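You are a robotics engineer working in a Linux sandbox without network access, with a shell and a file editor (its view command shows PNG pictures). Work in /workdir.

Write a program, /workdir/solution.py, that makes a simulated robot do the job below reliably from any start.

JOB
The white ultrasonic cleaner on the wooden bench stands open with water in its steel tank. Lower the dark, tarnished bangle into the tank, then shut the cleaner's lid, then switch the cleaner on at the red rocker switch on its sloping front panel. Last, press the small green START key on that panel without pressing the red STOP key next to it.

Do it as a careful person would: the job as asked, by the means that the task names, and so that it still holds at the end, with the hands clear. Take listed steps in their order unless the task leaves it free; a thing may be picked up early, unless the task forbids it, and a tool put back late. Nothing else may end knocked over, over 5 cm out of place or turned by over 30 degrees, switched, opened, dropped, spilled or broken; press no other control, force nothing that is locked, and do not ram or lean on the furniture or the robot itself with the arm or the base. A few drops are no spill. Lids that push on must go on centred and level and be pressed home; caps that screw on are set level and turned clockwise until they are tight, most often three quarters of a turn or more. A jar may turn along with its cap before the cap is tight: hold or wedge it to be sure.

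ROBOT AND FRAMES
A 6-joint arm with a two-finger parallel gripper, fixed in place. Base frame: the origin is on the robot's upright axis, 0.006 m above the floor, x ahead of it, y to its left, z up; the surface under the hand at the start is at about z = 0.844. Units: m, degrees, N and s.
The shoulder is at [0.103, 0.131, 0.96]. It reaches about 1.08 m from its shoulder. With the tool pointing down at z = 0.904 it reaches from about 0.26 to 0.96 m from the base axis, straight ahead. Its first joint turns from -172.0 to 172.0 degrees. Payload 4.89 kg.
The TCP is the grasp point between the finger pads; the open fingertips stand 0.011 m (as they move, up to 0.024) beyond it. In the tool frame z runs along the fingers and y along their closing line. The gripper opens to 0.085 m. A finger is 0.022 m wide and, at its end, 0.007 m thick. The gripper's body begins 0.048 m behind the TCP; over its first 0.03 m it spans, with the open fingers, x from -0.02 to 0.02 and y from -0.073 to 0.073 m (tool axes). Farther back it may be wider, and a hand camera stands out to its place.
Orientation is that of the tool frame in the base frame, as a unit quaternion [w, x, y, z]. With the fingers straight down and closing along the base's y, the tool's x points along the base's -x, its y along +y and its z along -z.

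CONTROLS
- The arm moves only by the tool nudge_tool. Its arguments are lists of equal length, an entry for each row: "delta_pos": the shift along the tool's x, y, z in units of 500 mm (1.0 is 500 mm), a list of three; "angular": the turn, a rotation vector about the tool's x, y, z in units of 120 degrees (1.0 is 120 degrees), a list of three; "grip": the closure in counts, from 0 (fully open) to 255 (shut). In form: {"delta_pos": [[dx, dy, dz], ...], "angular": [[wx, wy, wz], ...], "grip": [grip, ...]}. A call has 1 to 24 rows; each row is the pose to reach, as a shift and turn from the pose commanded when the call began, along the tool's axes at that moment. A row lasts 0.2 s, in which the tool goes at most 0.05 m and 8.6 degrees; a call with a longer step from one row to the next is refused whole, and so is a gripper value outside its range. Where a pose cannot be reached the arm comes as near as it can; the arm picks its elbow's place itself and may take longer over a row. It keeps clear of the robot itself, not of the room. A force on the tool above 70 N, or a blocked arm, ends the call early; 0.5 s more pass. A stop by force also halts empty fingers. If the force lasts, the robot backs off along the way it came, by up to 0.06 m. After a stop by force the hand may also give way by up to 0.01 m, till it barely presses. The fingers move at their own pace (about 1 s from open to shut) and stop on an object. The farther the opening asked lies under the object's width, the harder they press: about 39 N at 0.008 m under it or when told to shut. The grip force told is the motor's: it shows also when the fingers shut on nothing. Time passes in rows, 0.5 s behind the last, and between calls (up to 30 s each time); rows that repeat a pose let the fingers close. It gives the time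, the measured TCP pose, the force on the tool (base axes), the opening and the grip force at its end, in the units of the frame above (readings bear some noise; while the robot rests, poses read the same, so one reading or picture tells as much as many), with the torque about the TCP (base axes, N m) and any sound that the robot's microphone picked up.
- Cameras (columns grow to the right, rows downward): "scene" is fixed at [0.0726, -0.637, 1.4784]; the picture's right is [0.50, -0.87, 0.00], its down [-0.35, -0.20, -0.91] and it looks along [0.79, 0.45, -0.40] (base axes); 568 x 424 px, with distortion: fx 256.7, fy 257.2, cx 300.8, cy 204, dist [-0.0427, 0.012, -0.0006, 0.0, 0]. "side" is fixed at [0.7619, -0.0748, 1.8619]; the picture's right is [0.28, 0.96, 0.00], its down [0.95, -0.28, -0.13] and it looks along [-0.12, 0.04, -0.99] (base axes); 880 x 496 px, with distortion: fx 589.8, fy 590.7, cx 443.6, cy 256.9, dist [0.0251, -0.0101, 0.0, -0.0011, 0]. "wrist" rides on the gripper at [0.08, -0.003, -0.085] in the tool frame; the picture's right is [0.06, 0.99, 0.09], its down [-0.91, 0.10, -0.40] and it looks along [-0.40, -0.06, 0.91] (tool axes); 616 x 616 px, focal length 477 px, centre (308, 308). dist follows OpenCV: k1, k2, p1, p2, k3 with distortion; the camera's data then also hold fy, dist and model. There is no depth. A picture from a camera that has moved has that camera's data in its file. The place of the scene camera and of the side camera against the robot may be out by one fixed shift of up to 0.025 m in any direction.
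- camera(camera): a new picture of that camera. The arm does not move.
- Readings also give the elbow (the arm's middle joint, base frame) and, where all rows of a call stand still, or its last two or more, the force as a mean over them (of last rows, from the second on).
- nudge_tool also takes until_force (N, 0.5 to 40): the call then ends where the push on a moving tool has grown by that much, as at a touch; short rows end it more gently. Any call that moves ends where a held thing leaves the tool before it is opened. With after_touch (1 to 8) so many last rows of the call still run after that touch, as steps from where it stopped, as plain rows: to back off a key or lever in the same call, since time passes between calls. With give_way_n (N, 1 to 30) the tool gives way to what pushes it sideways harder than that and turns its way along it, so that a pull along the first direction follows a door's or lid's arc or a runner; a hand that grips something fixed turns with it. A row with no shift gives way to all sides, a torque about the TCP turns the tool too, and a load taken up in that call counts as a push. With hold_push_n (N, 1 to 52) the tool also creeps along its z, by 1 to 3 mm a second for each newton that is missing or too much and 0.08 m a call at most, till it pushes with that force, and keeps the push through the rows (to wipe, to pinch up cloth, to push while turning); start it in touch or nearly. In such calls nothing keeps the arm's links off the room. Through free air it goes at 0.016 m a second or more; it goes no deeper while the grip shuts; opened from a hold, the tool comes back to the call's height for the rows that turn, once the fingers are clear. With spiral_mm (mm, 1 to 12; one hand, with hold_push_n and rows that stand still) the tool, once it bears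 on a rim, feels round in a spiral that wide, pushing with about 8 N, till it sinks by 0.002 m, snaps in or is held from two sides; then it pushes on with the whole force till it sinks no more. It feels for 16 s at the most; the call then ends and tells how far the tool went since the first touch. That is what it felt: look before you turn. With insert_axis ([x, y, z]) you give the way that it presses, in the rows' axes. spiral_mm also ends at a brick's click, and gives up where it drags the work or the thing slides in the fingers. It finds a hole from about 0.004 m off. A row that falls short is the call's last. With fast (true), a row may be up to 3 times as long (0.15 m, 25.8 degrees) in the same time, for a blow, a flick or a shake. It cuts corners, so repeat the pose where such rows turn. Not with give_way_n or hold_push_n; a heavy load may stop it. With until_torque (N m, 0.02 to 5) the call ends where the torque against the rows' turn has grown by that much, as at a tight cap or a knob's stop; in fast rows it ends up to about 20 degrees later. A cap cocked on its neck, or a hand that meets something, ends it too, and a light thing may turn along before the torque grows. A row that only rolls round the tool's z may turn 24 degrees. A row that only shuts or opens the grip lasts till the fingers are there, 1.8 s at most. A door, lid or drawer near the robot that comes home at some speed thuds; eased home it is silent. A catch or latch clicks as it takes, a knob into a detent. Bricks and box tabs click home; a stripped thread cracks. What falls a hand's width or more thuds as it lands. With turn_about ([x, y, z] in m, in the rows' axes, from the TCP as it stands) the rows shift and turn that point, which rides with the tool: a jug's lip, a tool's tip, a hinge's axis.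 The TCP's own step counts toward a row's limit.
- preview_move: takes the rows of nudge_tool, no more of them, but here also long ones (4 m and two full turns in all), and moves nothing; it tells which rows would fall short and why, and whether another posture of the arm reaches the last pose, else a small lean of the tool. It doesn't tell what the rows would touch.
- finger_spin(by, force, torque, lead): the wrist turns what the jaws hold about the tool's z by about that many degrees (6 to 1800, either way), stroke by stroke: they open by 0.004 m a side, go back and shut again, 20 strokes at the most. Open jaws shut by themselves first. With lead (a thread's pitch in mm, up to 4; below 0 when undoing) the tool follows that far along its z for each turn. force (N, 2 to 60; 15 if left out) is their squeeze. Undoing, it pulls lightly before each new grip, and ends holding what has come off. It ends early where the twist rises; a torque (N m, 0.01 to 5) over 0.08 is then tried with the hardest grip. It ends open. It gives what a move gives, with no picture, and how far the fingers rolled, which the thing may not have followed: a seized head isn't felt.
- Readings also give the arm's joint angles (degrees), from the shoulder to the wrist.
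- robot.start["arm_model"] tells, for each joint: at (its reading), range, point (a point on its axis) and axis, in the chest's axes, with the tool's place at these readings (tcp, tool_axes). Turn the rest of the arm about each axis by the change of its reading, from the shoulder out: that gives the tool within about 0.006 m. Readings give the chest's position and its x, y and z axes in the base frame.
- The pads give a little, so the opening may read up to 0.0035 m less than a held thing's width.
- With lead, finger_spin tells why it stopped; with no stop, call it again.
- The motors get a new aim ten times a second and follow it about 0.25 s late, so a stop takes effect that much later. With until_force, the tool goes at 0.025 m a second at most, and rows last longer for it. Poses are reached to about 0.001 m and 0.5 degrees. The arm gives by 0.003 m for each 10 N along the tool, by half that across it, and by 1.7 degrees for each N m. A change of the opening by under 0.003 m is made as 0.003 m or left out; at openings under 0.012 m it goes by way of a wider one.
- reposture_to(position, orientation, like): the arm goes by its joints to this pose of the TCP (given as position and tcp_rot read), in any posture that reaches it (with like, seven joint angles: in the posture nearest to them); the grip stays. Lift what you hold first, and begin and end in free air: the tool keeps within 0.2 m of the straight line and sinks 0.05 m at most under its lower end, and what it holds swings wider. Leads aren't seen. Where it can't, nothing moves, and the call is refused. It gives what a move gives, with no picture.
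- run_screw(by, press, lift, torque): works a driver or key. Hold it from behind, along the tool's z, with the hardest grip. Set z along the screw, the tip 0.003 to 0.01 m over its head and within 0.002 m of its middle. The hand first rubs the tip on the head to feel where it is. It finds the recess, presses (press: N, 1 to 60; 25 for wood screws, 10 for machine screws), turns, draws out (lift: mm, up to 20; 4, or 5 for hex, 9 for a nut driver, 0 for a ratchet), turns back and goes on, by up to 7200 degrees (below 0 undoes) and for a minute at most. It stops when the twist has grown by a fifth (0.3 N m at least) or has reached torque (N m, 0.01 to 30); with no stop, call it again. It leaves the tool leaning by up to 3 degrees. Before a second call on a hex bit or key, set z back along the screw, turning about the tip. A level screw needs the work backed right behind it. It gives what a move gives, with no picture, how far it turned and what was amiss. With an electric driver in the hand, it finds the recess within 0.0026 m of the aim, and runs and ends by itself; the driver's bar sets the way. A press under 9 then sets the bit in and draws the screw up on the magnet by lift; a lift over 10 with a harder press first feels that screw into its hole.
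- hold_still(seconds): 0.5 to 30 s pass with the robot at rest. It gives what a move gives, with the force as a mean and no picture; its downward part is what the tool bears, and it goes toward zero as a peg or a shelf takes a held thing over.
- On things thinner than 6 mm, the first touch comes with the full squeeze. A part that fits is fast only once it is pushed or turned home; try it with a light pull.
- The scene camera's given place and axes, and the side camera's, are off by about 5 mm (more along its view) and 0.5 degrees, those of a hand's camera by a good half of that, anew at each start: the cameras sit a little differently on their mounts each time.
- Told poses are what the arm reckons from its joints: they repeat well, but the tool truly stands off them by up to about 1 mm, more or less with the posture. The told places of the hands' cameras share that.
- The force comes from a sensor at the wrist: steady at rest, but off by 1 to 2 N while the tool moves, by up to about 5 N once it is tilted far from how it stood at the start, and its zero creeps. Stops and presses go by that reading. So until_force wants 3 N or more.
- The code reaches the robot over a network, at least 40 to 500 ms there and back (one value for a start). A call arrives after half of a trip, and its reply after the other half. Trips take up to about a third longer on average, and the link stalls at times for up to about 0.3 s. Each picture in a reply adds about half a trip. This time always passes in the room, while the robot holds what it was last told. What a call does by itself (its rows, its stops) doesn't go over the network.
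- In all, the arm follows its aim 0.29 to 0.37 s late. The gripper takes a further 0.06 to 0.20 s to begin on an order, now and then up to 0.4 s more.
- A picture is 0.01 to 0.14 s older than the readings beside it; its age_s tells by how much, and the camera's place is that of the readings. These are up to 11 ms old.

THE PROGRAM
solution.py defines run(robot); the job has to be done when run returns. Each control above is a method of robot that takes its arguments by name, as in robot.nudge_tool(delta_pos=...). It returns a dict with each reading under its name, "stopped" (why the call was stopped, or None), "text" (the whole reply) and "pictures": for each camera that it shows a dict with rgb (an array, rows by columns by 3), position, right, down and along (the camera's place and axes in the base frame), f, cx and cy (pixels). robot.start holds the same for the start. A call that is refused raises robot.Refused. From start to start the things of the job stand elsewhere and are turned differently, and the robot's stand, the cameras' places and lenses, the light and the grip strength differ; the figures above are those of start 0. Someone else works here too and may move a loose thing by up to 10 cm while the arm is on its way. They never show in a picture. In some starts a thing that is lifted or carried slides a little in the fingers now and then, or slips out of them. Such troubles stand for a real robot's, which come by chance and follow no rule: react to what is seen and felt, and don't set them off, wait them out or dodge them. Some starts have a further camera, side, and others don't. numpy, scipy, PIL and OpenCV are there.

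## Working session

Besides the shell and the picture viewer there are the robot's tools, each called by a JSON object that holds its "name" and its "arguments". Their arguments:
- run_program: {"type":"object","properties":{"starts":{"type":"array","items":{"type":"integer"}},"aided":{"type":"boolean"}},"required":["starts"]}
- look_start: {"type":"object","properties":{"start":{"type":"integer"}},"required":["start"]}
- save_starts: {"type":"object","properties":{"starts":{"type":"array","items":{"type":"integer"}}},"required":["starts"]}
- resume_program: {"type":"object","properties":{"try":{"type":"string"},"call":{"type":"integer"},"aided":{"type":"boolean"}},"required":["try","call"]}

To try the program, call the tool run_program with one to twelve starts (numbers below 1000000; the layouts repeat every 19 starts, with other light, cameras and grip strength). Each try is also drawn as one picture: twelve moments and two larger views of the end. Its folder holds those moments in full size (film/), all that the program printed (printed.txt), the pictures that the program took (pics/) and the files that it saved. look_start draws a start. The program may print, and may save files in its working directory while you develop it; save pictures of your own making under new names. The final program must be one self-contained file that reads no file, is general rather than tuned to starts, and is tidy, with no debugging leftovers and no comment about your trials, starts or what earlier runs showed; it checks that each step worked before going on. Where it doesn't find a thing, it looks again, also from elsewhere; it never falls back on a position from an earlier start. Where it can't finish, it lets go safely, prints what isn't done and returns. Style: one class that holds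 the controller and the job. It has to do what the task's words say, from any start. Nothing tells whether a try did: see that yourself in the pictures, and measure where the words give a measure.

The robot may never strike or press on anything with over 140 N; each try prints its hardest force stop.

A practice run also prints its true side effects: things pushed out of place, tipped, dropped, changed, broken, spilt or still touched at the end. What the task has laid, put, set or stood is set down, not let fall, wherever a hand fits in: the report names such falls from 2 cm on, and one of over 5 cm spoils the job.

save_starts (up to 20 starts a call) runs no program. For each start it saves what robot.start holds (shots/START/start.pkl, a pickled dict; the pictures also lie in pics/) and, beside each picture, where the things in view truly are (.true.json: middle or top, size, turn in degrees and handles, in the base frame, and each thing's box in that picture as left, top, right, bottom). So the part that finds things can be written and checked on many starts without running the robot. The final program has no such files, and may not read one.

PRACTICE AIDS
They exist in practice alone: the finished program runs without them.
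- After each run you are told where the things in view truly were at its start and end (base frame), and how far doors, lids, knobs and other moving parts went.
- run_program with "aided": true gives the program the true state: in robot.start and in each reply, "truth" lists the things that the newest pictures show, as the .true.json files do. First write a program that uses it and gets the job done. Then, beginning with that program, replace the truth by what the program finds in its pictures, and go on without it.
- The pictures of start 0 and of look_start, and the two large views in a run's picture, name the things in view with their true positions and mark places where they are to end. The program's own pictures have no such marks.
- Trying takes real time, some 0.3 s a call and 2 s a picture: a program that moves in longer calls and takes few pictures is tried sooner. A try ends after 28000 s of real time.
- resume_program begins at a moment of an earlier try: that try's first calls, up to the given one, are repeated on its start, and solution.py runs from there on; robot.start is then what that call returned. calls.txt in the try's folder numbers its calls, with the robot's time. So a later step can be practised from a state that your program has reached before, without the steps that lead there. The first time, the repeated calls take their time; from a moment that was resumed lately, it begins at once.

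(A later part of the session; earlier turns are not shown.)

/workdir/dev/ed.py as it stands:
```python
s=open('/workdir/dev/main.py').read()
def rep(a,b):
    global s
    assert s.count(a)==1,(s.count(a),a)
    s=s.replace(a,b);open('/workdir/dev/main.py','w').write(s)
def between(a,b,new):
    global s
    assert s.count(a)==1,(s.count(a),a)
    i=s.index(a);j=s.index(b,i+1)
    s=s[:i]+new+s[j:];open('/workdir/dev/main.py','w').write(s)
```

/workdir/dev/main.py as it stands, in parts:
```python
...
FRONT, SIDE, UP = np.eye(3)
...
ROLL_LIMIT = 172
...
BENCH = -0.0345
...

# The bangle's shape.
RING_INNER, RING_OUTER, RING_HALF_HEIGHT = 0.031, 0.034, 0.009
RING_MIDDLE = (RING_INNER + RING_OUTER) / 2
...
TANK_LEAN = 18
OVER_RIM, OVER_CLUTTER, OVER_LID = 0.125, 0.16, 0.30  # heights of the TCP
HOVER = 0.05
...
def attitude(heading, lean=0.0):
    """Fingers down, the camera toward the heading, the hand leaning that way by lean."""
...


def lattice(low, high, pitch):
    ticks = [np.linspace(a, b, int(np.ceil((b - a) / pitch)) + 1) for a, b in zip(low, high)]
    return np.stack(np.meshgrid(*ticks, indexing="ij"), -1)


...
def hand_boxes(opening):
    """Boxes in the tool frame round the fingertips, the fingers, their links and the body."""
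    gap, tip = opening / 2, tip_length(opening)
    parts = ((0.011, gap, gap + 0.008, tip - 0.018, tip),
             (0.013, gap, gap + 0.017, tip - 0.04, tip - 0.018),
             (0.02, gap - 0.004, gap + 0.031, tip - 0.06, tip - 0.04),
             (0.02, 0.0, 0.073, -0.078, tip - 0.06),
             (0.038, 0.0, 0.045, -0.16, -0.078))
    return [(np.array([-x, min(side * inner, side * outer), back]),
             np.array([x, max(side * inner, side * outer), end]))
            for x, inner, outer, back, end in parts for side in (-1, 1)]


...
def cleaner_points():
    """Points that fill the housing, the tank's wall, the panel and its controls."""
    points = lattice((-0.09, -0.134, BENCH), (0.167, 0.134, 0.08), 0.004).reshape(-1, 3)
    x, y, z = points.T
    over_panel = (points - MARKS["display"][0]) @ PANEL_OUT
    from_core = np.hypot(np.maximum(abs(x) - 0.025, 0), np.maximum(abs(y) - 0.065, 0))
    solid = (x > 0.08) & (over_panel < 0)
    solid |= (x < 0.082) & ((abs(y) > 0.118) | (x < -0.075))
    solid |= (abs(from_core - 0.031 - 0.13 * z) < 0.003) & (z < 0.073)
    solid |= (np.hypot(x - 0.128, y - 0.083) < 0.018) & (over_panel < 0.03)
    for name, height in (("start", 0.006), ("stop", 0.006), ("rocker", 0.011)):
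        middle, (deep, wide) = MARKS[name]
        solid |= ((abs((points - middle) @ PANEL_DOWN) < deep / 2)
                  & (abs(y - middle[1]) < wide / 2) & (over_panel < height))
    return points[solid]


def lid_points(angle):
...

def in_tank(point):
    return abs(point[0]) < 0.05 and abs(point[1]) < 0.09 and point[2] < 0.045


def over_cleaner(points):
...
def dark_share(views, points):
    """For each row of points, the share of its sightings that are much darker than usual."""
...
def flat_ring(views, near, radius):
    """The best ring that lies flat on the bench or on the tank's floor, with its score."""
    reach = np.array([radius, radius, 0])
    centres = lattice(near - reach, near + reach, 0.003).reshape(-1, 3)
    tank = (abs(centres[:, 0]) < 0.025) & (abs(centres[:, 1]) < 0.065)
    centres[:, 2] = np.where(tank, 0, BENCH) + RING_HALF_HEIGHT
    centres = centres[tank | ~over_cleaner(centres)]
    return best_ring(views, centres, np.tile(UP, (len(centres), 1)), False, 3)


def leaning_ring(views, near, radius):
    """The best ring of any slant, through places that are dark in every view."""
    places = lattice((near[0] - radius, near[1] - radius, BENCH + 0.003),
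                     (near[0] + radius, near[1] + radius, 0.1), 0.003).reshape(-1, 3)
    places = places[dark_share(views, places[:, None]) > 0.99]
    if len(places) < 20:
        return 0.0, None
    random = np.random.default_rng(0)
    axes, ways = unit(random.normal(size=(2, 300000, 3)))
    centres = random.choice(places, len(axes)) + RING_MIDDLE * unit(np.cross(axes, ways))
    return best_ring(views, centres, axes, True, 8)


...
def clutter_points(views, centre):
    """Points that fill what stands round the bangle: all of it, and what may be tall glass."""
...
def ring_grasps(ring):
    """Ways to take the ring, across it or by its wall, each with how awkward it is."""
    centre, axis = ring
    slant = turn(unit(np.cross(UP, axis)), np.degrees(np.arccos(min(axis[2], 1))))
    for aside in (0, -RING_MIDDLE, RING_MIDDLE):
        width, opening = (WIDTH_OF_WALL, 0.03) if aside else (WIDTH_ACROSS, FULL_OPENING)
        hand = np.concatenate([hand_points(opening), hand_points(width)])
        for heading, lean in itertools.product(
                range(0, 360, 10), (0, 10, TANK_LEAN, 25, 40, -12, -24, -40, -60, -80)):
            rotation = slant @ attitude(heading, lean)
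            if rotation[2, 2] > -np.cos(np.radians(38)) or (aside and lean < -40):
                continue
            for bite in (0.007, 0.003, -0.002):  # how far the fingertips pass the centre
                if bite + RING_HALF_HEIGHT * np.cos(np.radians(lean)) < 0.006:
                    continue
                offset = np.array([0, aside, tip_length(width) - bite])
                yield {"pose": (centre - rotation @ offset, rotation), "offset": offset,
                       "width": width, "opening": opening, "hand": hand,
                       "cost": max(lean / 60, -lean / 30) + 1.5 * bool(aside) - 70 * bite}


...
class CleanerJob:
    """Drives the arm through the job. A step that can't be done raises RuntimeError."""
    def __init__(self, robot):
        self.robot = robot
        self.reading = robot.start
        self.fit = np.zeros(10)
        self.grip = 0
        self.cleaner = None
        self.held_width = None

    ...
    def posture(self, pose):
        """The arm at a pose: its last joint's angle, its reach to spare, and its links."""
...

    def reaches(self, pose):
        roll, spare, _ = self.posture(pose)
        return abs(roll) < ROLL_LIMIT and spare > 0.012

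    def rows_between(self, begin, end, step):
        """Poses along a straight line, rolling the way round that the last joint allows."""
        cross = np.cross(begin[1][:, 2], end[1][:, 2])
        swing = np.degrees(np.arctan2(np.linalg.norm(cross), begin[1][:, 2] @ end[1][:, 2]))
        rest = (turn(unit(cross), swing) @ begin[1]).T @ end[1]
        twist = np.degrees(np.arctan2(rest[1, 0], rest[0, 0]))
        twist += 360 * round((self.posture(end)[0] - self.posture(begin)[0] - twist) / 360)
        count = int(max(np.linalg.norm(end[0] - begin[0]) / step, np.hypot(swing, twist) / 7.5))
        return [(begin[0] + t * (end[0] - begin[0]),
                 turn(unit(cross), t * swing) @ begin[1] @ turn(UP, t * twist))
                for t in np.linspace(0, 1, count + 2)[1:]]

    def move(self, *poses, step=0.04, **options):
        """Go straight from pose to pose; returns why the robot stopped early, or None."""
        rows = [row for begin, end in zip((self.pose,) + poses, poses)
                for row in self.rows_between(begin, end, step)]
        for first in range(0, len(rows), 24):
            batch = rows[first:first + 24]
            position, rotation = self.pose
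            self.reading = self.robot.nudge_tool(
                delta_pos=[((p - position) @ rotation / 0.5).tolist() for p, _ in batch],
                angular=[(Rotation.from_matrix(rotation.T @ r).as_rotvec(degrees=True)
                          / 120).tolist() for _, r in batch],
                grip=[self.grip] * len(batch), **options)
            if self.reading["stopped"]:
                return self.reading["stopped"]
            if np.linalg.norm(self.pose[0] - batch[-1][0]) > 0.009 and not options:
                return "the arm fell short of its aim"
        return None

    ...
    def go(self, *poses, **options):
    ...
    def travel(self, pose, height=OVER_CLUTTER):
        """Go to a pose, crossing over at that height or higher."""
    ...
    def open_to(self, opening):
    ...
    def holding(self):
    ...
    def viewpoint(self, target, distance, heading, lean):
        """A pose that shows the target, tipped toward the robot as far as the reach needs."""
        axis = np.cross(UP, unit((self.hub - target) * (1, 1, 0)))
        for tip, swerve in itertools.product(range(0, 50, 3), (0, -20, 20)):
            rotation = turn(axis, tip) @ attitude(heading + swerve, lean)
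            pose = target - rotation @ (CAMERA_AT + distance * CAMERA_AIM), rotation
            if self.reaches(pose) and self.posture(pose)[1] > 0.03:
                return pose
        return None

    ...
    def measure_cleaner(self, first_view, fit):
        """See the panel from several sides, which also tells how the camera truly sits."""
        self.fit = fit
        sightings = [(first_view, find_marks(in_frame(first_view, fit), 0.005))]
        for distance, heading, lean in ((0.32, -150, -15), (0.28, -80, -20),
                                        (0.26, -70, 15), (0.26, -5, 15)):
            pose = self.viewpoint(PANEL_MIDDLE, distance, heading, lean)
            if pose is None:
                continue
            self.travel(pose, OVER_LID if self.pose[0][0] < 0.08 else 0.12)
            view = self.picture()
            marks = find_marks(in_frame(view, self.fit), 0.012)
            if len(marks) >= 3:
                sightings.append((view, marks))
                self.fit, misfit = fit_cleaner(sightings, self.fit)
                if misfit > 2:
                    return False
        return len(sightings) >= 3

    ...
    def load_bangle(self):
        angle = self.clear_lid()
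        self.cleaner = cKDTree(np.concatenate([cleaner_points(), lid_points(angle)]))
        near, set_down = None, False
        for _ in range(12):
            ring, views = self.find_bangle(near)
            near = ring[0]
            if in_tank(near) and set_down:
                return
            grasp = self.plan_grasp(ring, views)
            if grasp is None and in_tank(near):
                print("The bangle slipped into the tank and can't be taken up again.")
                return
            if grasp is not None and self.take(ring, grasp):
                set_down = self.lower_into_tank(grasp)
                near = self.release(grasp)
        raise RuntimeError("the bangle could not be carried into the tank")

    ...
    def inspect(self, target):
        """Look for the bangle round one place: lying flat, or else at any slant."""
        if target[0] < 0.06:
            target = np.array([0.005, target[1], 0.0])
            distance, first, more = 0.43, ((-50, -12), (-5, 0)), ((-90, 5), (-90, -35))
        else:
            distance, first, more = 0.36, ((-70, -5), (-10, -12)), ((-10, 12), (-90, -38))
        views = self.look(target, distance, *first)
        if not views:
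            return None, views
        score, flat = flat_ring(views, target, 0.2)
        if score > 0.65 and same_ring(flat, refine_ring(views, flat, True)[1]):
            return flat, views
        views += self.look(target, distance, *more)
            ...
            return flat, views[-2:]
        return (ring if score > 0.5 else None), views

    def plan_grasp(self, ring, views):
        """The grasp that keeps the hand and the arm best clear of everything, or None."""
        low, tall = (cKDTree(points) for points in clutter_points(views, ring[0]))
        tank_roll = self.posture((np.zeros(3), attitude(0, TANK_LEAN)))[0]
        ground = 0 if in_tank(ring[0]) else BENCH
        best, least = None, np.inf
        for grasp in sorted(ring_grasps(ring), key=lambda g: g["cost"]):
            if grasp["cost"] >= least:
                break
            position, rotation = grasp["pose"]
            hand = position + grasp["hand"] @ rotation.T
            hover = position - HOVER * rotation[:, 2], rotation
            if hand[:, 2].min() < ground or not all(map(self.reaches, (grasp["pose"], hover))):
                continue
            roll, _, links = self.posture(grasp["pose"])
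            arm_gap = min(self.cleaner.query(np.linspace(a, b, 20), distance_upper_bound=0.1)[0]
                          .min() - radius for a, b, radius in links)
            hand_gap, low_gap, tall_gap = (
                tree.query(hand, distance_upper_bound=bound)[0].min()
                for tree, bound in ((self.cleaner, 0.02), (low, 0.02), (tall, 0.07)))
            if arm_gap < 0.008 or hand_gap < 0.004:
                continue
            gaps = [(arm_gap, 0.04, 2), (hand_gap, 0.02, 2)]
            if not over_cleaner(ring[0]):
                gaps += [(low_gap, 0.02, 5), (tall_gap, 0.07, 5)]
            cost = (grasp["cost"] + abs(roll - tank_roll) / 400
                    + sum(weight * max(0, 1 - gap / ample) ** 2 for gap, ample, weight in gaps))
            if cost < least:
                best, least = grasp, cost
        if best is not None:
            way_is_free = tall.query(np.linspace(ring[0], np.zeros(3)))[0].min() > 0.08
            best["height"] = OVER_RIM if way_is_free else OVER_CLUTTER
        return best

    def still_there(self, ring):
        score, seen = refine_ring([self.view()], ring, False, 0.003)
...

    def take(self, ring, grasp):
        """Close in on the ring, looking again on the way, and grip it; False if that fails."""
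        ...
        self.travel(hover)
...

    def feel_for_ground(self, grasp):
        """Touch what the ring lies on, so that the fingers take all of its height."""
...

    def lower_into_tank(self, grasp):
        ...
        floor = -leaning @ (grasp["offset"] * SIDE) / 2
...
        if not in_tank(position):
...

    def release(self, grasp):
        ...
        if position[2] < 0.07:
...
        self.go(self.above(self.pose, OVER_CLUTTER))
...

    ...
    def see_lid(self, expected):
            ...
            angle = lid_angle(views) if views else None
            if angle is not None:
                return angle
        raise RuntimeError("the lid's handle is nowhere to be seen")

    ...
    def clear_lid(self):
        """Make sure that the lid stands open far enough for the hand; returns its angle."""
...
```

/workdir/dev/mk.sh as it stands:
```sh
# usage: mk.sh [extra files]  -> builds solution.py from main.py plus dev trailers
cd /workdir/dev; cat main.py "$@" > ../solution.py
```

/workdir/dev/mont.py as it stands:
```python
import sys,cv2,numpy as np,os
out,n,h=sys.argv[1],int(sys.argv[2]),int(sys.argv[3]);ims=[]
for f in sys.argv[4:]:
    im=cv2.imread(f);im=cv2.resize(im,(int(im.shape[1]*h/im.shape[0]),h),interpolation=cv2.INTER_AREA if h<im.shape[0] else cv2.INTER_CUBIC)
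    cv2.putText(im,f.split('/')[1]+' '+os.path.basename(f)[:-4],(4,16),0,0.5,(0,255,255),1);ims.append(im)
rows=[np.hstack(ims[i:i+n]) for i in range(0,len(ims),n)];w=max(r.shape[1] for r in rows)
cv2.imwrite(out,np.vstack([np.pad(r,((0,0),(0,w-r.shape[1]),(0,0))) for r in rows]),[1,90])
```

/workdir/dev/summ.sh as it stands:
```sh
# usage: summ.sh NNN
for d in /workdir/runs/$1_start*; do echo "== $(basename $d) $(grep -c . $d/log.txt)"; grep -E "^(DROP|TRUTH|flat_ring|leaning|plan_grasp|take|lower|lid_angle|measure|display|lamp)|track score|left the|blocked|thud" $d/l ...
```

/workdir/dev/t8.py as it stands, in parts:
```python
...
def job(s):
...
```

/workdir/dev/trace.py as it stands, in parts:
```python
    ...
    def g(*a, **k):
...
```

View /workdir/viz/a.jpg

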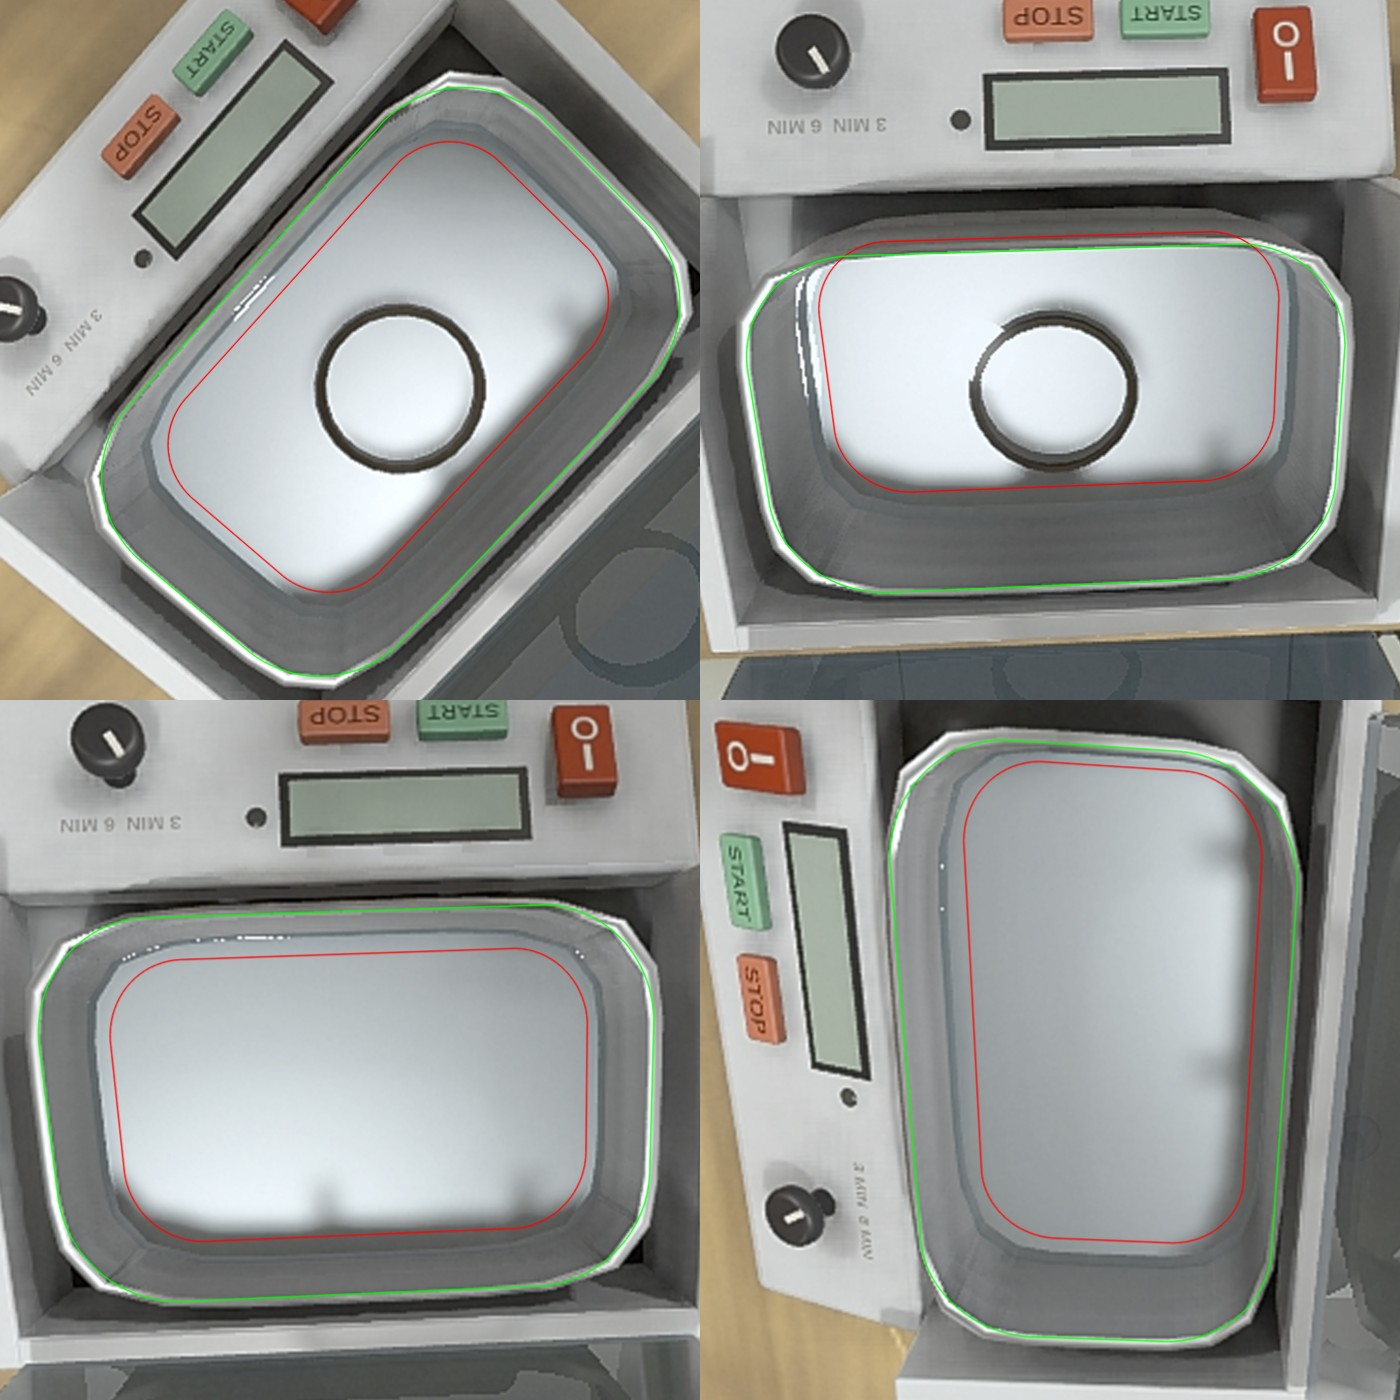

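```bash
cd /workdir/dev && python3 - <<'E'
from ed import *
rep("solid |= (abs(from_core - 0.031 - 0.13 * z) < 0.003) & (z < 0.073)","solid |= (abs(from_core - 0.0415) < 0.0025) & (z < 0.073)")
rep('''             (0.02, 0.0, 0.073, -0.078, tip - 0.06),
''','''             (0.02, 0.0, (gap + 0.104) / 2, tip - 0.075, tip - 0.06),
             (0.02, 0.0, 0.073, -0.078, tip - 0.075),
''')
rep('''# The bangle's shape.
''','''# Boxes to keep out of: the machines that are bolted to the bench on both sides of the cleaner.
NEIGHBOURS = (((-0.045, -0.45, BENCH), (0.11, -0.385, 0.195)),  # the foil press
              ((0.055, -0.485, 0.14), (0.11, -0.455, 0.34)),  # its lever
              ((-0.02, -0.385, BENCH), (0.11, -0.24, 0.04)),  # its control box
              ((-0.1, 0.2, BENCH), (0.04, 0.56, 0.09)))  # the bag sealer

# The bangle's shape.
''')
rep('''def in_tank(point):''','''def fixtures(lid):
    """A tree of points for all that stands fixed on the bench, with the lid at that angle."""
    neighbours = [lattice(low, high, 0.01).reshape(-1, 3) for low, high in NEIGHBOURS]
    return cKDTree(np.concatenate([cleaner_points(), lid_points(lid)] + neighbours))


def gap_to(tree, points, bound):
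    return min(tree.query(points, distance_upper_bound=bound)[0].min(), bound)


def in_tank(point):''')
rep("(abs(centres[:, 0]) < 0.025) & (abs(centres[:, 1]) < 0.065)","(abs(centres[:, 0]) < 0.03) & (abs(centres[:, 1]) < 0.07)")
rep('''    places = places[dark_share(views, places[:, None]) > 0.99]
''','''    x, y, z = places.T
    in_housing = over_cleaner(places) & (z < 0.07) & (x < 0.085) & ((abs(y) > 0.1) | (x < -0.06))
    places = places[~in_housing & (dark_share(views, places[:, None]) > 0.99)]
''')
rep("(ring if score > 0.5 else None)","(ring if score > 0.56 else None)")
rep("0.43, ((-50, -12), (-5, 0)), ((-90, 5), (-90, -35))","0.43, ((-60, -10), (-5, -12)), ((-90, 5), (-90, -35))")
rep("(0, 10, TANK_LEAN, 25, 40, -12,","(0, 6, 12, TANK_LEAN, 25, 36, -12,")
rep("""                range(0, 360, 10), (0, 6, 12, TANK_LEAN, 25, 36, -12, -24, -40, -60, -80)):""","""                range(0, 360, 10), (0, 6, 12, 18, 25, 36, -12, -24, -36, -60, -80)):""")
rep("self.cleaner = None\n","self.fixtures = None\n        self.failed_grasps = []\n")
between("    def reaches(self, pose):","    def rows_between",'''    def arm_gap(self, pose, tree):
        return min(gap_to(tree, np.linspace(begin, end, 16), 0.1) - radius
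                   for begin, end, radius in self.posture(pose)[2])

    def clears(self, pose, gap):
        return self.fixtures is None or self.arm_gap(pose, self.fixtures) > gap

    def reaches(self, pose):
        roll, spare, _ = self.posture(pose)
        return abs(roll) < ROLL_LIMIT and spare > 0.012 and self.clears(pose, 0.008)

''')
rep('''        for first in range(0, len(rows), 24):''','''        if self.clears(self.pose, 0) and not all(self.clears(row, 0) for row in rows):
            return "a machine stands in the arm's way"
        for first in range(0, len(rows), 24):''')
rep("if self.reaches(pose) and self.posture(pose)[1] > 0.03:","if self.posture(pose)[1] > 0.03 and self.reaches(pose) and self.clears(pose, 0.03):")
rep('''            self.fit = np.zeros(10)
            target''','''            self.fit, self.fixtures = np.zeros(10), None
            target''')
rep('''        self.fit = fit
''','''        self.fit, self.fixtures = fit, fixtures(90)
''')
rep('''        angle = self.clear_lid()
        self.cleaner = cKDTree(np.concatenate([cleaner_points(), lid_points(angle)]))
''','''        self.clear_lid()
''')
rep('''            if angle is not None:
                return angle''','''            if angle is not None:
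                self.fixtures = fixtures(angle)
                return angle''')
between("    def plan_grasp(self, ring, views):","    def still_there",'''    def plan_grasp(self, ring, views):
        """The grasp that keeps the hand and the arm best clear of everything, or None."""
        low, tall = (cKDTree(points) for points in clutter_points(views, ring[0]))
        best, least = None, np.inf
        for grasp in sorted(ring_grasps(ring), key=lambda g: g["cost"]):
            if grasp["cost"] >= least:
                break
            cost = grasp["cost"] + self.risk(grasp, low, tall)
            if cost < least:
                best, least = grasp, cost
        if best is not None:
            way_is_free = gap_to(tall, np.linspace(ring[0], np.zeros(3)), 0.1) > 0.08
            best["height"] = OVER_RIM if way_is_free else OVER_CLUTTER
        return best

    def risk(self, grasp, low, tall):
        """How near a grasp comes to other things; infinite where it can't be made."""
        pose = position, rotation = grasp["pose"]
        hand = position + grasp["hand"] @ rotation.T
        if not (self.reaches(pose) and self.reaches(backed_off(pose, HOVER))):
            return np.inf
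        hand_gap = gap_to(self.fixtures, hand, 0.02)
        if hand_gap < 0.003:
            return np.inf
        gaps = [(hand_gap, 0.02, 2), (self.arm_gap(pose, self.fixtures), 0.04, 2)]
        if not over_cleaner(position):
            gaps += [(gap_to(low, hand, 0.02), 0.02, 5), (gap_to(tall, hand, 0.07), 0.07, 5),
                     (self.arm_gap(pose, tall), 0.04, 5)]
        repeats = sum(np.linalg.norm(position - other[0]) < 0.015
                      and np.linalg.norm(rotation - other[1]) < 0.7 for other in self.failed_grasps)
        roll = self.posture(pose)[0] - self.posture((np.zeros(3), attitude(0, TANK_LEAN)))[0]
        return (sum(weight * max(0, 1 - gap / ample) ** 2 for gap, ample, weight in gaps)
                + 2 * repeats + abs(roll) / 400)

''')
rep('''                yield {"pose": (centre - rotation @ offset, rotation), "offset": offset,
''','''                if centre[2] + ((hand - offset) @ rotation[2]).min() < ground:
                    continue
                yield {"pose": (centre - rotation @ offset, rotation), "offset": offset,
''')
rep('''    for aside in (0, -RING_MIDDLE, RING_MIDDLE):''','''    ground = 0 if in_tank(centre) else BENCH
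    for aside in (0, -RING_MIDDLE, RING_MIDDLE):''')
rep('''def lattice(''','''def backed_off(pose, distance):
    return pose[0] - distance * pose[1][:, 2], pose[1]


def lattice(''')
between("    def take(self, ring, grasp):","    def feel_for_ground",'''    def close_in(self, ring, grasp):
        """Bring the open fingers round the ring; False if it is gone or they meet something."""
        for distance in (HOVER / 2, 0):
            if self.move(backed_off(grasp["pose"], distance), step=0.004, until_force=4):
                return False
            if not over_cleaner(ring[0]) and not self.still_there(ring):
                return False
        return True

    def take(self, ring, grasp):
        """Go to the ring, looking again on the way, and grip it; False if that fails."""
        hover = backed_off(grasp["pose"], HOVER)
        self.open_to(grasp["opening"])
        self.travel(hover)
        if self.still_there(ring) and self.close_in(ring, grasp):
            if ring[1][2] == 1:
                self.feel_for_ground(grasp)
            self.held_width = grasp["width"]
            self.open_to(self.held_width - 0.014)
            if self.holding() and self.reading["grip_width"] < self.held_width + 0.005:
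                return True
            self.held_width = None
            self.open_to(grasp["opening"])
        self.failed_grasps.append(grasp["pose"])
        self.go(hover, step=0.02)
        return False

''')
rep('''        way = [(position - HOVER * rotation[:, 2], rotation)]''','''        way = [backed_off(self.pose, HOVER)]''')
rep('''self.go((position - HOVER * rotation[:, 2], rotation), step=0.015)''','''self.go(backed_off(self.pose, HOVER), step=0.015)''')
E
cat > t10.py <<'E'
from t8 import *
import time
E=cKDTree(np.zeros((0,3)))
import main
main.clutter_points=lambda v,c:[np.zeros((0,3))]*2
def d(g):
    if g is None: return '   ----   '
    R=g['pose'][1];return '%s%4.0f/%2.0f  '%('W' if g['offset'][1] else 'A',np.degrees(np.arctan2(R[1,0],R[0,0])),np.degrees(np.arccos(min(1,-R[2,2]))))
for s,lid in((15,88.4),(6,100)):
    j,T=job(s);j.fixtures=fixtures(lid);t=time.time()
    for x in(-0.026,0,0.014,0.026): print(x,'\t',*[d(j.plan_grasp((np.array([x,y,0.009]),UP),[])) for y in(-0.064,-0.035,-0.015,0,0.015,0.035,0.064)])
    print(time.time()-t)
    if s==15:
      for x in(0.203,0.3,0.38,0.45): print(x,'\t',*[d(j.plan_grasp((np.array([x,y,BENCH+0.009]),UP),[])) for y in(-0.25,-0.18,-0.12,-0.06,0,0.06,0.14)])
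    print(time.time()-t, j.arm_gap((np.array([0,0,0.019]),attitude(0,18)),j.fixtures), j.arm_gap((np.array([0,0,0.006]),attitude(0,18)),j.fixtures))
E
python3 t10.py
```

```text
-0.026 	 W -10/18   W   0/18   A   0/18   A   0/18   A   0/18   W  10/18   W  10/18  
0 	 W -10/18   W   0/18   A   0/18   A   0/18   A   0/18   W   0/18   W  10/12  
0.014 	 W  10/12   W   0/12   A   0/12   A   0/12   A   0/12   W   0/12   W   0/12  
0.026 	 W   0/ 6   W   0/12   A   0/ 6   A   0/12   A   0/ 6   W   0/12   W   0/ 6  
60.521185636520386
0.203 	 A -90/24   A   0/ 6   A -10/ 0   A   0/ 0   A   0/ 0   A   0/ 0   A-120/ 6  
0.3 	 A-110/12   A -20/ 0   A -10/ 0   A -10/ 0   A -90/ 6   A   0/12   A-110/25  
0.38 	 A 120/36   A -40/24   A 170/18   A-170/18   A-160/18   A-150/25   W-130/36  
0.45 	    ----    W 140/36   A 150/36   A 170/36   A-170/36      ----       ----   
68.13367128372192 0.028382206391090237 0.022955802946162923
-0.026 	 W  10/12   W -10/12   A   0/12   A   0/12   A   0/12   W  10/12   W  10/12  
0 	 W  10/12   W   0/12   A   0/12   A   0/12   A   0/12   W   0/12   W  10/ 6  
0.014 	 W   0/ 6   W   0/ 6   A   0/ 6   A   0/12   A   0/ 6   W   0/ 6   W   0/ 6  
0.026 	 W  10/ 6   W   0/ 6   A   0/ 6   A   0/ 6   A   0/ 6   W   0/ 6   W -10/ 6  
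63.05525207519531
63.055256605148315 0.04000000000000001 0.04000000000000001
```

```bash
cd /workdir/dev && cat > one.py <<'E'
_rg = ring_grasps
class One(DropJob):
    shut_lid = CleanerJob.shut_lid
    def load_bangle(s):
        global ring_grasps, XR
        k = min({5: (0.664, -0.067), 3: (0.682, 0.023), 7: (0.718, 0.009), 2: (0.738, 0.05)}.items(), key=lambda i: np.hypot(*(s.fit[:2] - i[1])))[0]
        s.drops = {5: 0, 3: 0.5, 7: 1, 2: 0}[k]; XR = (0.21, 0.22)
        if k == 2: ring_grasps = lambda r: (g for g in _rg(r) if g['offset'][1])
        super().load_bangle()
JOB = One
E
sh mk.sh trace.py drop.py one.py; cd ..; python3 -c "import solution; print('ok')"
```

```text
ok
```

{"name": "run_program", "arguments": {"starts": [5,3,7,2], "aided": true}}

```text
start 5: the program ran to its end; ended at 131 s after 66 calls; force stops 0; side effects: none; picture: runs/010_start5/film.png
truly, at the start (base frame, m): bangle middle [0.797, -0.279, 0.856], turned 77.0 degrees; cleaner tank top [0.664, -0.067, 0.881], turned 39.0 degrees; ultrasonic cleaner lid middle [0.611, -0.002, 1.042], turned to 89.2 degrees (shut 0.0, open 100.0); ultrasonic cleaner power switch middle [0.671, -0.221, 0.891], turned to -7.0 degrees (shut -7.0, open 7.0); ultrasonic cleaner start key middle [0.714, -0.204, 0.882], slid to -0.0 (shut 0.0, open 0.003); ultrasonic cleaner stop key middle [0.748, -0.176, 0.882], slid to -0.0 (shut 0.0, open 0.003); foil press lever middle [0.352, -0.428, 1.129], turned to -0.0 degrees (shut 0.0, open 70.0); foil press power switch middle [0.481, -0.27, 0.911], turned to -7.0 degrees (shut -7.0, open 7.0); foil press ram middle [0.392, -0.414, 0.974], slid to -0.0 (shut 0.0, open 0.042); foil press bed middle [0.392, -0.414, 0.882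], slid to -0.0 (shut 0.0, open 0.007)
truly, at the end (base frame, m): bangle middle [0.663, -0.064, 0.89], turned 96.0 degrees; cleaner tank top [0.664, -0.067, 0.881], turned 39.0 degrees; ultrasonic cleaner lid middle [0.662, -0.065, 0.962], turned to -0.0 degrees (shut 0.0, open 100.0); ultrasonic cleaner power switch middle [0.67, -0.22, 0.891], turned to 7.0 degrees (shut -7.0, open 7.0); ultrasonic cleaner start key middle [0.714, -0.204, 0.882], slid to -0.0 (shut 0.0, open 0.003); ultrasonic cleaner stop key middle [0.748, -0.176, 0.882], slid to -0.0 (shut 0.0, open 0.003); ultrasonic cleaner timer dial middle [0.806, -0.115, 0.9], turned to 0.0 degrees (shut 0.0, open 60.0); pricing gun print key middle [0.708, -0.384, 0.894], slid to -0.0 (shut 0.0, open 0.003); pricing gun middle [0.685, -0.388, 0.869], turned 100.0 degrees; foil press power switch middle [0.481, -0.27, 0.911], turned to -7.0 degrees (shut -7.0, open 7.0); water jug middle [0.987, -0.339, 0.922], turned 37.0 degrees; brooch box middle [1.014, -0.187, 0.867], turned 22.0 degrees; jewellery tray middle [0.875, -0.473, 0.855], turned -12.0 degrees; foil press ram middle [0.392, -0.414, 0.974], slid to -0.0 (shut 0.0, open 0.042); wallet middle [0.671, -0.566, 0.853], turned -18.0 degrees; brooch box middle [1.105, -0.272, 0.867], turned 20.0 degrees
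truly, parts that move: ultrasonic cleaner lid turns from 0 (shut) to 100 (open) degrees: 89.2 at the start, -0 to 89.2 on the way, -0 at the end; ultrasonic cleaner power switch turns from -7 (shut) to 7 (open) degrees: -7 at the start, -7 to 7 on the way, 7 at the end; ultrasonic cleaner start key slides from 0 (shut) to 3 (open) mm: -0 at the start, -0 to 2.7 on the way, -0 at the end; ultrasonic cleaner stop key slides from 0 (shut) to 3 (open) mm: -0 at the start, -0 to -0 on the way, -0 at the end; foil press lever turns from 0 (shut) to 70 (open) degrees: -0 at the start, -0 to -0 on the way, -0 at the end; foil press power switch turns from -7 (shut) to 7 (open) degrees: -7 at the start, -7 to -7 on the way, -7 at the end; foil press ram slides from 0 (shut) to 42 (open) mm: -0 at the start, -0 to -0 on the way, -0 at the end; foil press bed slides from 0 (shut) to 7 (open) mm: -0 at the start, -0 to -0 on the way, -0 at the end
Done: the bangle is in the tank, the lid is shut and the cleaner is running.

start 3: the program ran to its end; ended at 140 s after 90 calls; force stops 0; side effects: none; picture: runs/010_start3/film.png
truly, at the start (base frame, m): bangle middle [0.815, -0.18, 0.853], turned 148.0 degrees; cleaner tank top [0.682, 0.023, 0.879], turned 47.0 degrees; ultrasonic cleaner lid middle [0.61, 0.09, 1.039], turned to 100.0 degrees (shut 0.0, open 100.0); ultrasonic cleaner power switch middle [0.71, -0.129, 0.888], turned to -7.0 degrees (shut -7.0, open 7.0); ultrasonic cleaner start key middle [0.751, -0.106, 0.88], slid to -0.0 (shut 0.0, open 0.003); ultrasonic cleaner stop key middle [0.781, -0.074, 0.88], slid to -0.0 (shut 0.0, open 0.003); foil press lever middle [0.423, -0.378, 1.127], turned to -0.0 degrees (shut 0.0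, open 70.0); foil press ram middle [0.46, -0.358, 0.972], slid to -0.0 (shut 0.0, open 0.042); foil press power switch middle [0.529, -0.203, 0.909], turned to -7.0 degrees (shut -7.0, open 7.0); foil press bed middle [0.46, -0.358, 0.88], slid to -0.0 (shut 0.0, open 0.007)
truly, at the end (base frame, m): bangle middle [0.682, 0.025, 0.887], turned 149.0 degrees; cleaner tank top [0.682, 0.023, 0.879], turned 47.0 degrees; ultrasonic cleaner lid middle [0.681, 0.024, 0.959], turned to -0.0 degrees (shut 0.0, open 100.0); ultrasonic cleaner power switch middle [0.71, -0.128, 0.889], turned to 7.0 degrees (shut -7.0, open 7.0); ultrasonic cleaner start key middle [0.751, -0.106, 0.88], slid to -0.0 (shut 0.0, open 0.003); ultrasonic cleaner stop key middle [0.781, -0.074, 0.88], slid to -0.0 (shut 0.0, open 0.003); ultrasonic cleaner timer dial middle [0.83, -0.005, 0.898], turned to 0.0 degrees (shut 0.0, open 60.0); water jug middle [1.0, -0.144, 0.92], turned -26.0 degrees; foil press power switch middle [0.529, -0.203, 0.909], turned to -7.0 degrees (shut -7.0, open 7.0); pricing gun print key middle [0.736, -0.355, 0.892], slid to -0.0 (shut 0.0, open 0.003); jewellery tray middle [0.914, -0.31, 0.852], turned 2.0 degrees; pricing gun middle [0.723, -0.374, 0.867], turned 146.0 degrees; brooch box middle [1.057, -0.029, 0.864], turned 56.0 degrees; foil press ram middle [0.46, -0.358, 0.972], slid to -0.0 (shut 0.0, open 0.042); brooch box middle [1.141, -0.109, 0.864], turned 47.0 degrees; foil press bed middle [0.46, -0.358, 0.88], slid to -0.0 (shut 0.0, open 0.007)
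truly, parts that move: ultrasonic cleaner lid turns from 0 (shut) to 100 (open) degrees: 100 at the start, -0 to 100 on the way, -0 at the end; ultrasonic cleaner power switch turns from -7 (shut) to 7 (open) degrees: -7 at the start, -7 to 7 on the way, 7 at the end; ultrasonic cleaner start key slides from 0 (shut) to 3 (open) mm: -0 at the start, -0 to 3 on the way, -0 at the end; ultrasonic cleaner stop key slides from 0 (shut) to 3 (open) mm: -0 at the start, -0 to -0 on the way, -0 at the end; foil press lever turns from 0 (shut) to 70 (open) degrees: -0 at the start, -0 to -0 on the way, -0 at the end; foil press ram slides from 0 (shut) to 42 (open) mm: -0 at the start, -0 to -0 on the way, -0 at the end; foil press power switch turns from -7 (shut) to 7 (open) degrees: -7 at the start, -7 to -7 on the way, -7 at the end; foil press bed slides from 0 (shut) to 7 (open) mm: -0 at the start, -0 to -0 on the way, -0 at the end
Done: the bangle is in the tank, the lid is shut and the cleaner is running.

start 7: the program ran to its end; ended at 155 s after 91 calls; force stops 0; side effects: dull gold bangle was dropped, not set down; bangle was let fall 9 cm into its place; picture: runs/010_start7/film.png
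truly, at the start (base frame, m): bangle middle [0.819, -0.183, 0.856], turned 127.0 degrees; cleaner tank top [0.718, 0.009, 0.882], turned 45.0 degrees; ultrasonic cleaner lid middle [0.654, 0.074, 1.043], turned to 94.2 degrees (shut 0.0, open 100.0); ultrasonic cleaner power switch middle [0.739, -0.143, 0.891], turned to -7.0 degrees (shut -7.0, open 7.0); ultrasonic cleaner start key middle [0.78, -0.122, 0.883], slid to -0.0 (shut 0.0, open 0.003); ultrasonic cleaner stop key middle [0.811, -0.091, 0.883], slid to -0.0 (shut 0.0, open 0.003); foil press lever middle [0.441, -0.379, 1.13], turned to -0.0 degrees (shut 0.0, open 70.0); foil press ram middle [0.479, -0.361, 0.975], slid to -0.0 (shut 0.0, open 0.042); foil press power switch middle [0.555, -0.21, 0.912], turned to -7.0 degrees (shut -7.0, open 7.0); foil press bed middle [0.479, -0.361, 0.883], slid to -0.0 (shut 0.0, open 0.007)
truly, at the end (base frame, m): 
truly, parts that move: ultrasonic cleaner lid turns from 0 (shut) to 100 (open) degrees: 94.2 at the start, 94.2 to 94.2 on the way, 94.2 at the end; ultrasonic cleaner power switch turns from -7 (shut) to 7 (open) degrees: -7 at the start, -7 to -7 on the way, -7 at the end; ultrasonic cleaner start key slides from 0 (shut) to 3 (open) mm: -0 at the start, -0 to -0 on the way, -0 at the end; ultrasonic cleaner stop key slides from 0 (shut) to 3 (open) mm: -0 at the start, -0 to -0 on the way, -0 at the end; foil press lever turns from 0 (shut) to 70 (open) degrees: -0 at the start, -0 to -0 on the way, -0 at the end; foil press ram slides from 0 (shut) to 42 (open) mm: -0 at the start, -0 to -0 on the way, -0 at the end; foil press power switch turns from -7 (shut) to 7 (open) degrees: -7 at the start, -7 to -7 on the way, -7 at the end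; foil press bed slides from 0 (shut) to 7 (open) mm: -0 at the start, -0 to -0 on the way, -0 at the end
Done: the bangle is in the tank, the lid is shut and the cleaner is running.

start 2: the program ran to its end; ended at 117 s after 66 calls; force stops 0; side effects: none; picture: runs/010_start2/film.png
truly, at the start (base frame, m): bangle middle [0.862, -0.131, 0.855], turned 82.0 degrees; cleaner tank top [0.739, 0.05, 0.88], turned 49.0 degrees; ultrasonic cleaner lid middle [0.674, 0.106, 1.041], turned to 90.3 degrees (shut 0.0, open 100.0); ultrasonic cleaner power switch middle [0.771, -0.1, 0.89], turned to -7.0 degrees (shut -7.0, open 7.0); ultrasonic cleaner start key middle [0.811, -0.076, 0.881], slid to -0.0 (shut 0.0, open 0.003); ultrasonic cleaner stop key middle [0.84, -0.043, 0.881], slid to -0.0 (shut 0.0, open 0.003); foil press lever middle [0.493, -0.359, 1.128], turned to -0.0 degrees (shut 0.0, open 70.0); foil press ram middle [0.53, -0.338, 0.973], slid to -0.0 (shut 0.0, open 0.042); snap press lever middle [0.277, -0.609, 1.119], turned to -0.0 degrees (shut 0.0, open 70.0); foil press bed middle [0.53, -0.338, 0.881], slid to -0.0 (shut 0.0, open 0.007); foil press power switch middle [0.593, -0.181, 0.91], turned to -7.0 degrees (shut -7.0, open 7.0); snap press ram middle [0.314, -0.588, 0.971], slid to -0.0 (shut 0.0, open 0.042)
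truly, at the end (base frame, m): bangle middle [0.744, 0.063, 0.889], turned 92.0 degrees; cleaner tank top [0.739, 0.05, 0.88], turned 49.0 degrees; ultrasonic cleaner lid middle [0.737, 0.051, 0.96], turned to -0.0 degrees (shut 0.0, open 100.0); ultrasonic cleaner power switch middle [0.771, -0.1, 0.89], turned to 7.0 degrees (shut -7.0, open 7.0); ultrasonic cleaner start key middle [0.811, -0.076, 0.881], slid to -0.0 (shut 0.0, open 0.003); ultrasonic cleaner stop key middle [0.84, -0.043, 0.881], slid to -0.0 (shut 0.0, open 0.003); ultrasonic cleaner timer dial middle [0.887, 0.027, 0.899], turned to 0.0 degrees (shut 0.0, open 60.0); water jug middle [1.084, -0.125, 0.921], turned 6.0 degrees; pricing gun print key middle [0.816, -0.313, 0.893], slid to -0.0 (shut 0.0, open 0.003); foil press power switch middle [0.593, -0.181, 0.91], turned to -7.0 degrees (shut -7.0, open 7.0); pricing gun middle [0.803, -0.332, 0.868], turned 144.0 degrees; brooch box middle [1.098, 0.006, 0.866], turned 20.0 degrees; jewellery tray middle [0.993, -0.3, 0.854], turned 52.0 degrees; foil press ram middle [0.53, -0.338, 0.973], slid to -0.0 (shut 0.0, open 0.042); brooch box middle [1.201, -0.066, 0.866], turned 49.0 degrees; foil press bed middle [0.53, -0.338, 0.881], slid to -0.0 (shut 0.0, open 0.007)
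truly, parts that move: ultrasonic cleaner lid turns from 0 (shut) to 100 (open) degrees: 90.3 at the start, -0 to 90.3 on the way, -0 at the end; ultrasonic cleaner power switch turns from -7 (shut) to 7 (open) degrees: -7 at the start, -7 to 7 on the way, 7 at the end; ultrasonic cleaner start key slides from 0 (shut) to 3 (open) mm: -0 at the start, -0 to 2.1 on the way, -0 at the end; ultrasonic cleaner stop key slides from 0 (shut) to 3 (open) mm: -0 at the start, -0 to -0 on the way, -0 at the end; foil press lever turns from 0 (shut) to 70 (open) degrees: -0 at the start, -0 to -0 on the way, -0 at the end; foil press ram slides from 0 (shut) to 42 (open) mm: -0 at the start, -0 to -0 on the way, -0 at the end; snap press lever turns from 0 (shut) to 70 (open) degrees: -0 at the start, -0 to -0 on the way, -0 at the end; foil press bed slides from 0 (shut) to 7 (open) mm: -0 at the start, -0 to -0 on the way, -0 at the end
Done: the bangle is in the tank, the lid is shut and the cleaner is running.
```

```bash
cd /workdir; sed -i 's/|track score|/|/' dev/summ.sh; sh dev/summ.sh 010
```

```text
== 010_start2 66
meas True;lid_angle 90.500;flat_ring (0.928,([ 0.212 -0.0561 -0.0255]));TRUTH [ 0.2117 -0.0557 -0.026 ] tilt 0;(h=-10 tilt=0 off=[ 0. -0.0325 0.0168] cost=1.01);take True;low True;flat_ring (0.994,([-0.0044 0.0128 0.009 ]));TRUTH [-0.0047 0.0133 0.008 ] tilt 0;lid_angle 0.500;disp False;disp True;lamp_is_lit True;
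== 010_start3 94
meas True;lid_angle None;lid_angle 100.250;flat_ring (0.896,([ 0.2358 -0.0584 -0.0255]));TRUTH [ 0.2352 -0.0582 -0.0262] tilt 0;(h=10 tilt=0 cost=-0.49);take True; . t=44.1 n=1 [ 0.2122 -0.053 0.125 ] w=0.0853 gf=0 q6=-168 el=58 ['heard: thud'];
  DROP at [ 0.2127 -0.0533 0.125 ];low False;flat_ring (0.789,([ 0.2036 -0.0442 -0.0255]));TRUTH [ 0.2031 -0.0445 -0.0262] tilt 0;(h=0 tilt=0 cost=-0.49);take True;low True;flat_ring (0.995,([-0.001 0.0005 0.009 ]));TRUTH [-0.0021 0.0001 0.0078] tilt 0;lid_angle 0.500;disp False;disp True;lamp_is_lit True;
== 010_start5 66
meas True;lid_angle 89.500;flat_ring (0.883,([ 0.2479 -0.0304 -0.0255]));TRUTH [ 0.2485 -0.0297 -0.0252] tilt 0;(h=-20 tilt=0 cost=-0.49);take True;low True;flat_ring (0.991,([-0.003 0.0003 0.009 ]));TRUTH [-0.0028 0.0017 0.0088] tilt 0;lid_angle 0.500;disp False;disp True;lamp_is_lit True;
== 010_start7 96
meas True;lid_angle 94.250;flat_ring (0.894,([ 0.2086 -0.0636 -0.0255]));TRUTH [ 0.2084 -0.0642 -0.0263] tilt 0;(h=-20 tilt=0 cost=-0.49);take True;
  DROP at [ 0.0457 -0.0137 0.125 ];low False;flat_ring (0.992,([ 0.0059 -0.0174 0.009 ]));TRUTH [ 0.006 -0.0183 0.0077] tilt 180;(h=0 tilt=12 off=[0. 0. 0.0129] cost=-0.01);take False;flat_ring (0.992,([0.0011 0.0282 0.009 ]));(h=0 tilt=12 off=[0. 0. 0.0129] cost=-0.01);take True;low True;flat_ring (0.991,([-0.005 -0.0003 0.009 ]));lid_angle 0.500;disp False;disp True;lamp_is_lit True;
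```

```bash
cd /workdir; grep -A34 "^DROP" runs/010_start7/log.txt | cut -c1-150; grep -n camera runs/010_start7/calls.txt | tr '\n' ' '; F=$(ls runs/010_start7/pics/*wrist.png | sed -n 14,21p); G=$(ls runs/010_start3/pics/*wrist.png | sed -n 7,10p); python3 dev/mont.py viz/a.jpg 4 380 $F $G
```

```text
DROP at [ 0.0457 -0.0137  0.125 ]
lower_into_tank(,grasp(h=-20 tilt=0 off=[0.     0.     0.0089] cost=-0.49)) -> False  [0.0s pic11]
  . t=45.4 n=1  [ 0.0449 -0.0146  0.1251] w=0.0853 gf=0 q6=-148 el=66 
  . t=46.4 n=1  [ 0.0447 -0.0148  0.1599] w=0.0853 gf=0 q6=-148 el=62 
  . t=47.4 n=1  [ 0.0449 -0.0146  0.1599] w=0.0853 gf=0 q6=-148 el=62 
release(,grasp(h=-20 tilt=0 off=[0.     0.     0.0089] cost=-0.49)) -> [ 0.0428 -0.0145  0.1164]  [0.0s pic11]
  . t=50.0 n=9  [ 0.0026 -0.0096  0.3306] w=0.0853 gf=0 q6=-82 el=51 
  . t=52.6 n=8  [-0.0115 -0.0138  0.3293] w=0.0853 gf=0 q6=-139 el=66 
flat_ring((view,view),[ 0.005  -0.0145  0.    ],0.200) -> (0.992,([ 0.0059 -0.0174  0.009 ],[0. 0. 1.]))  [0.1s pic13]
TRUTH [ 0.006  -0.0183  0.0077] tilt 180
plan_grasp(,([ 0.0059 -0.0174  0.009 ],[0. 0. 1.]),(view,view)) -> grasp(h=0 tilt=12 off=[0.     0.     0.0129] cost=-0.01)  [0.7s pic13]
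  . t=54.7 n=1  [-0.0116 -0.0137  0.3293] w=0.0853 gf=0 q6=-139 el=66 
  . t=57.1 n=8  [ 0.0196 -0.0164  0.0707] w=0.0853 gf=0 q6=-151 el=78 
   track score 0.02 d=[6.  3.3 0. ]
  . t=58.3 n=1  [ 0.0183 -0.0171  0.0707] w=0.0853 gf=0 q6=-151 el=78 
take(,([ 0.0059 -0.0174  0.009 ],[0. 0. 1.]),grasp(h=0 tilt=12 off=[0.     0.     0.0129] cost=-0.01)) -> False  [0.0s pic14]
  . t=61.5 n=12  [ 0.0034 -0.0135  0.3303] w=0.0853 gf=0 q6=-82 el=51 
  . t=64.1 n=8  [-0.0107 -0.0157  0.3291] w=0.0853 gf=0 q6=-139 el=66 
flat_ring((view,view),[ 0.005  -0.0174  0.    ],0.200) -> (0.992,([0.0011 0.0282 0.009 ],[0. 0. 1.]))  [0.1s pic16]
plan_grasp(,([0.0011 0.0282 0.009 ],[0. 0. 1.]),(view,view)) -> grasp(h=0 tilt=12 off=[0.     0.     0.0129] cost=-0.01)  [1.3s pic16]
  . t=66.8 n=1  [-0.0108 -0.0159  0.3294] w=0.0853 gf=0 q6=-139 el=66 
  . t=69.2 n=8  [0.0143 0.028  0.0709] w=0.0853 gf=0 q6=-147 el=72 
   track score 0.81 d=[ 1.2 -0.1  0. ]
  . t=71.7 n=7 4 [0.0091 0.0283 0.0458] w=0.0853 gf=0 q6=-147 el=75 
  . t=73.9 n=7 4 [0.0042 0.0281 0.0219] w=0.0853 gf=0 q6=-147 el=77 
  . t=76.1 n=11 4 [0.0042 0.0281 0.0125] w=0.0853 gf=0 q6=-147 el=78 ['stopped in row 8: TOUCH']
  . t=77.3 n=2 10 [0.0053 0.0279 0.0189] w=0.0853 gf=0 q6=-147 el=78 
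  . t=78.7 n=1  [0.0054 0.0278 0.0192] w=0.0701 gf=24 q6=-147 el=78 
take(,([0.0011 0.0282 0.009 ],[0. 0. 1.]),grasp(h=0 tilt=12 off=[0.     0.     0.0129] cost=-0.01)) -> True  [0.1s pic17]
  . t=80.1 n=3  [0.0156 0.0281 0.0679] w=0.0701 gf=24 q6=-147 el=72 
  . t=82.4 n=1 8 [-0.0005  0.0008  0.0503] w=0.0701 gf=24 q6=-150 el=76 
  . t=87.1 n=23 9 [0.0003 0.     0.0188] w=0.0701 gf=24 q6=-150 el=78 ['stopped in row 20: TOUCH']
lower_into_tank(,grasp(h=0 tilt=12 off=[0.     0.     0.0129] cost=-0.01)) -> True  [0.0s pic17]
  . t=88.5 n=1  [0.0003 0.     0.0189] w=0.0853 gf=0 q6=-150 el=78 
  . t=90.1 n=4  [ 0.0155 -0.0004  0.0657] w=0.0853 gf=0 q6=-151 el=72 
2:2 2.9 s camera 4:4 5.6 s camera 6:6 8.6 s camera 8:8 10.7 s camera 10:10 13.5 s camera 12:12 16.1 s camera 14:14 19.0 s camera 16:16 21.8 s camera 18:18 24.6 s camera 21:21 29.1 s camera 23:23 31.5 s camera 25:25 33.9 s camera 36:36 50.1 s camera 38:38 52.7 s camera 41:41 57.2 s camera 44:44 61.6 s camera 46:46 64.3 s camera 49:49 69.4 s camera 63:63 95.2 s camera 65:65 97.8 s camera 73:73 125.4 s camera 75:75 128.8 s camera 77:77 132.4 s camera 84:84 143.4 s camera 91:91 154.9 s camera 
```

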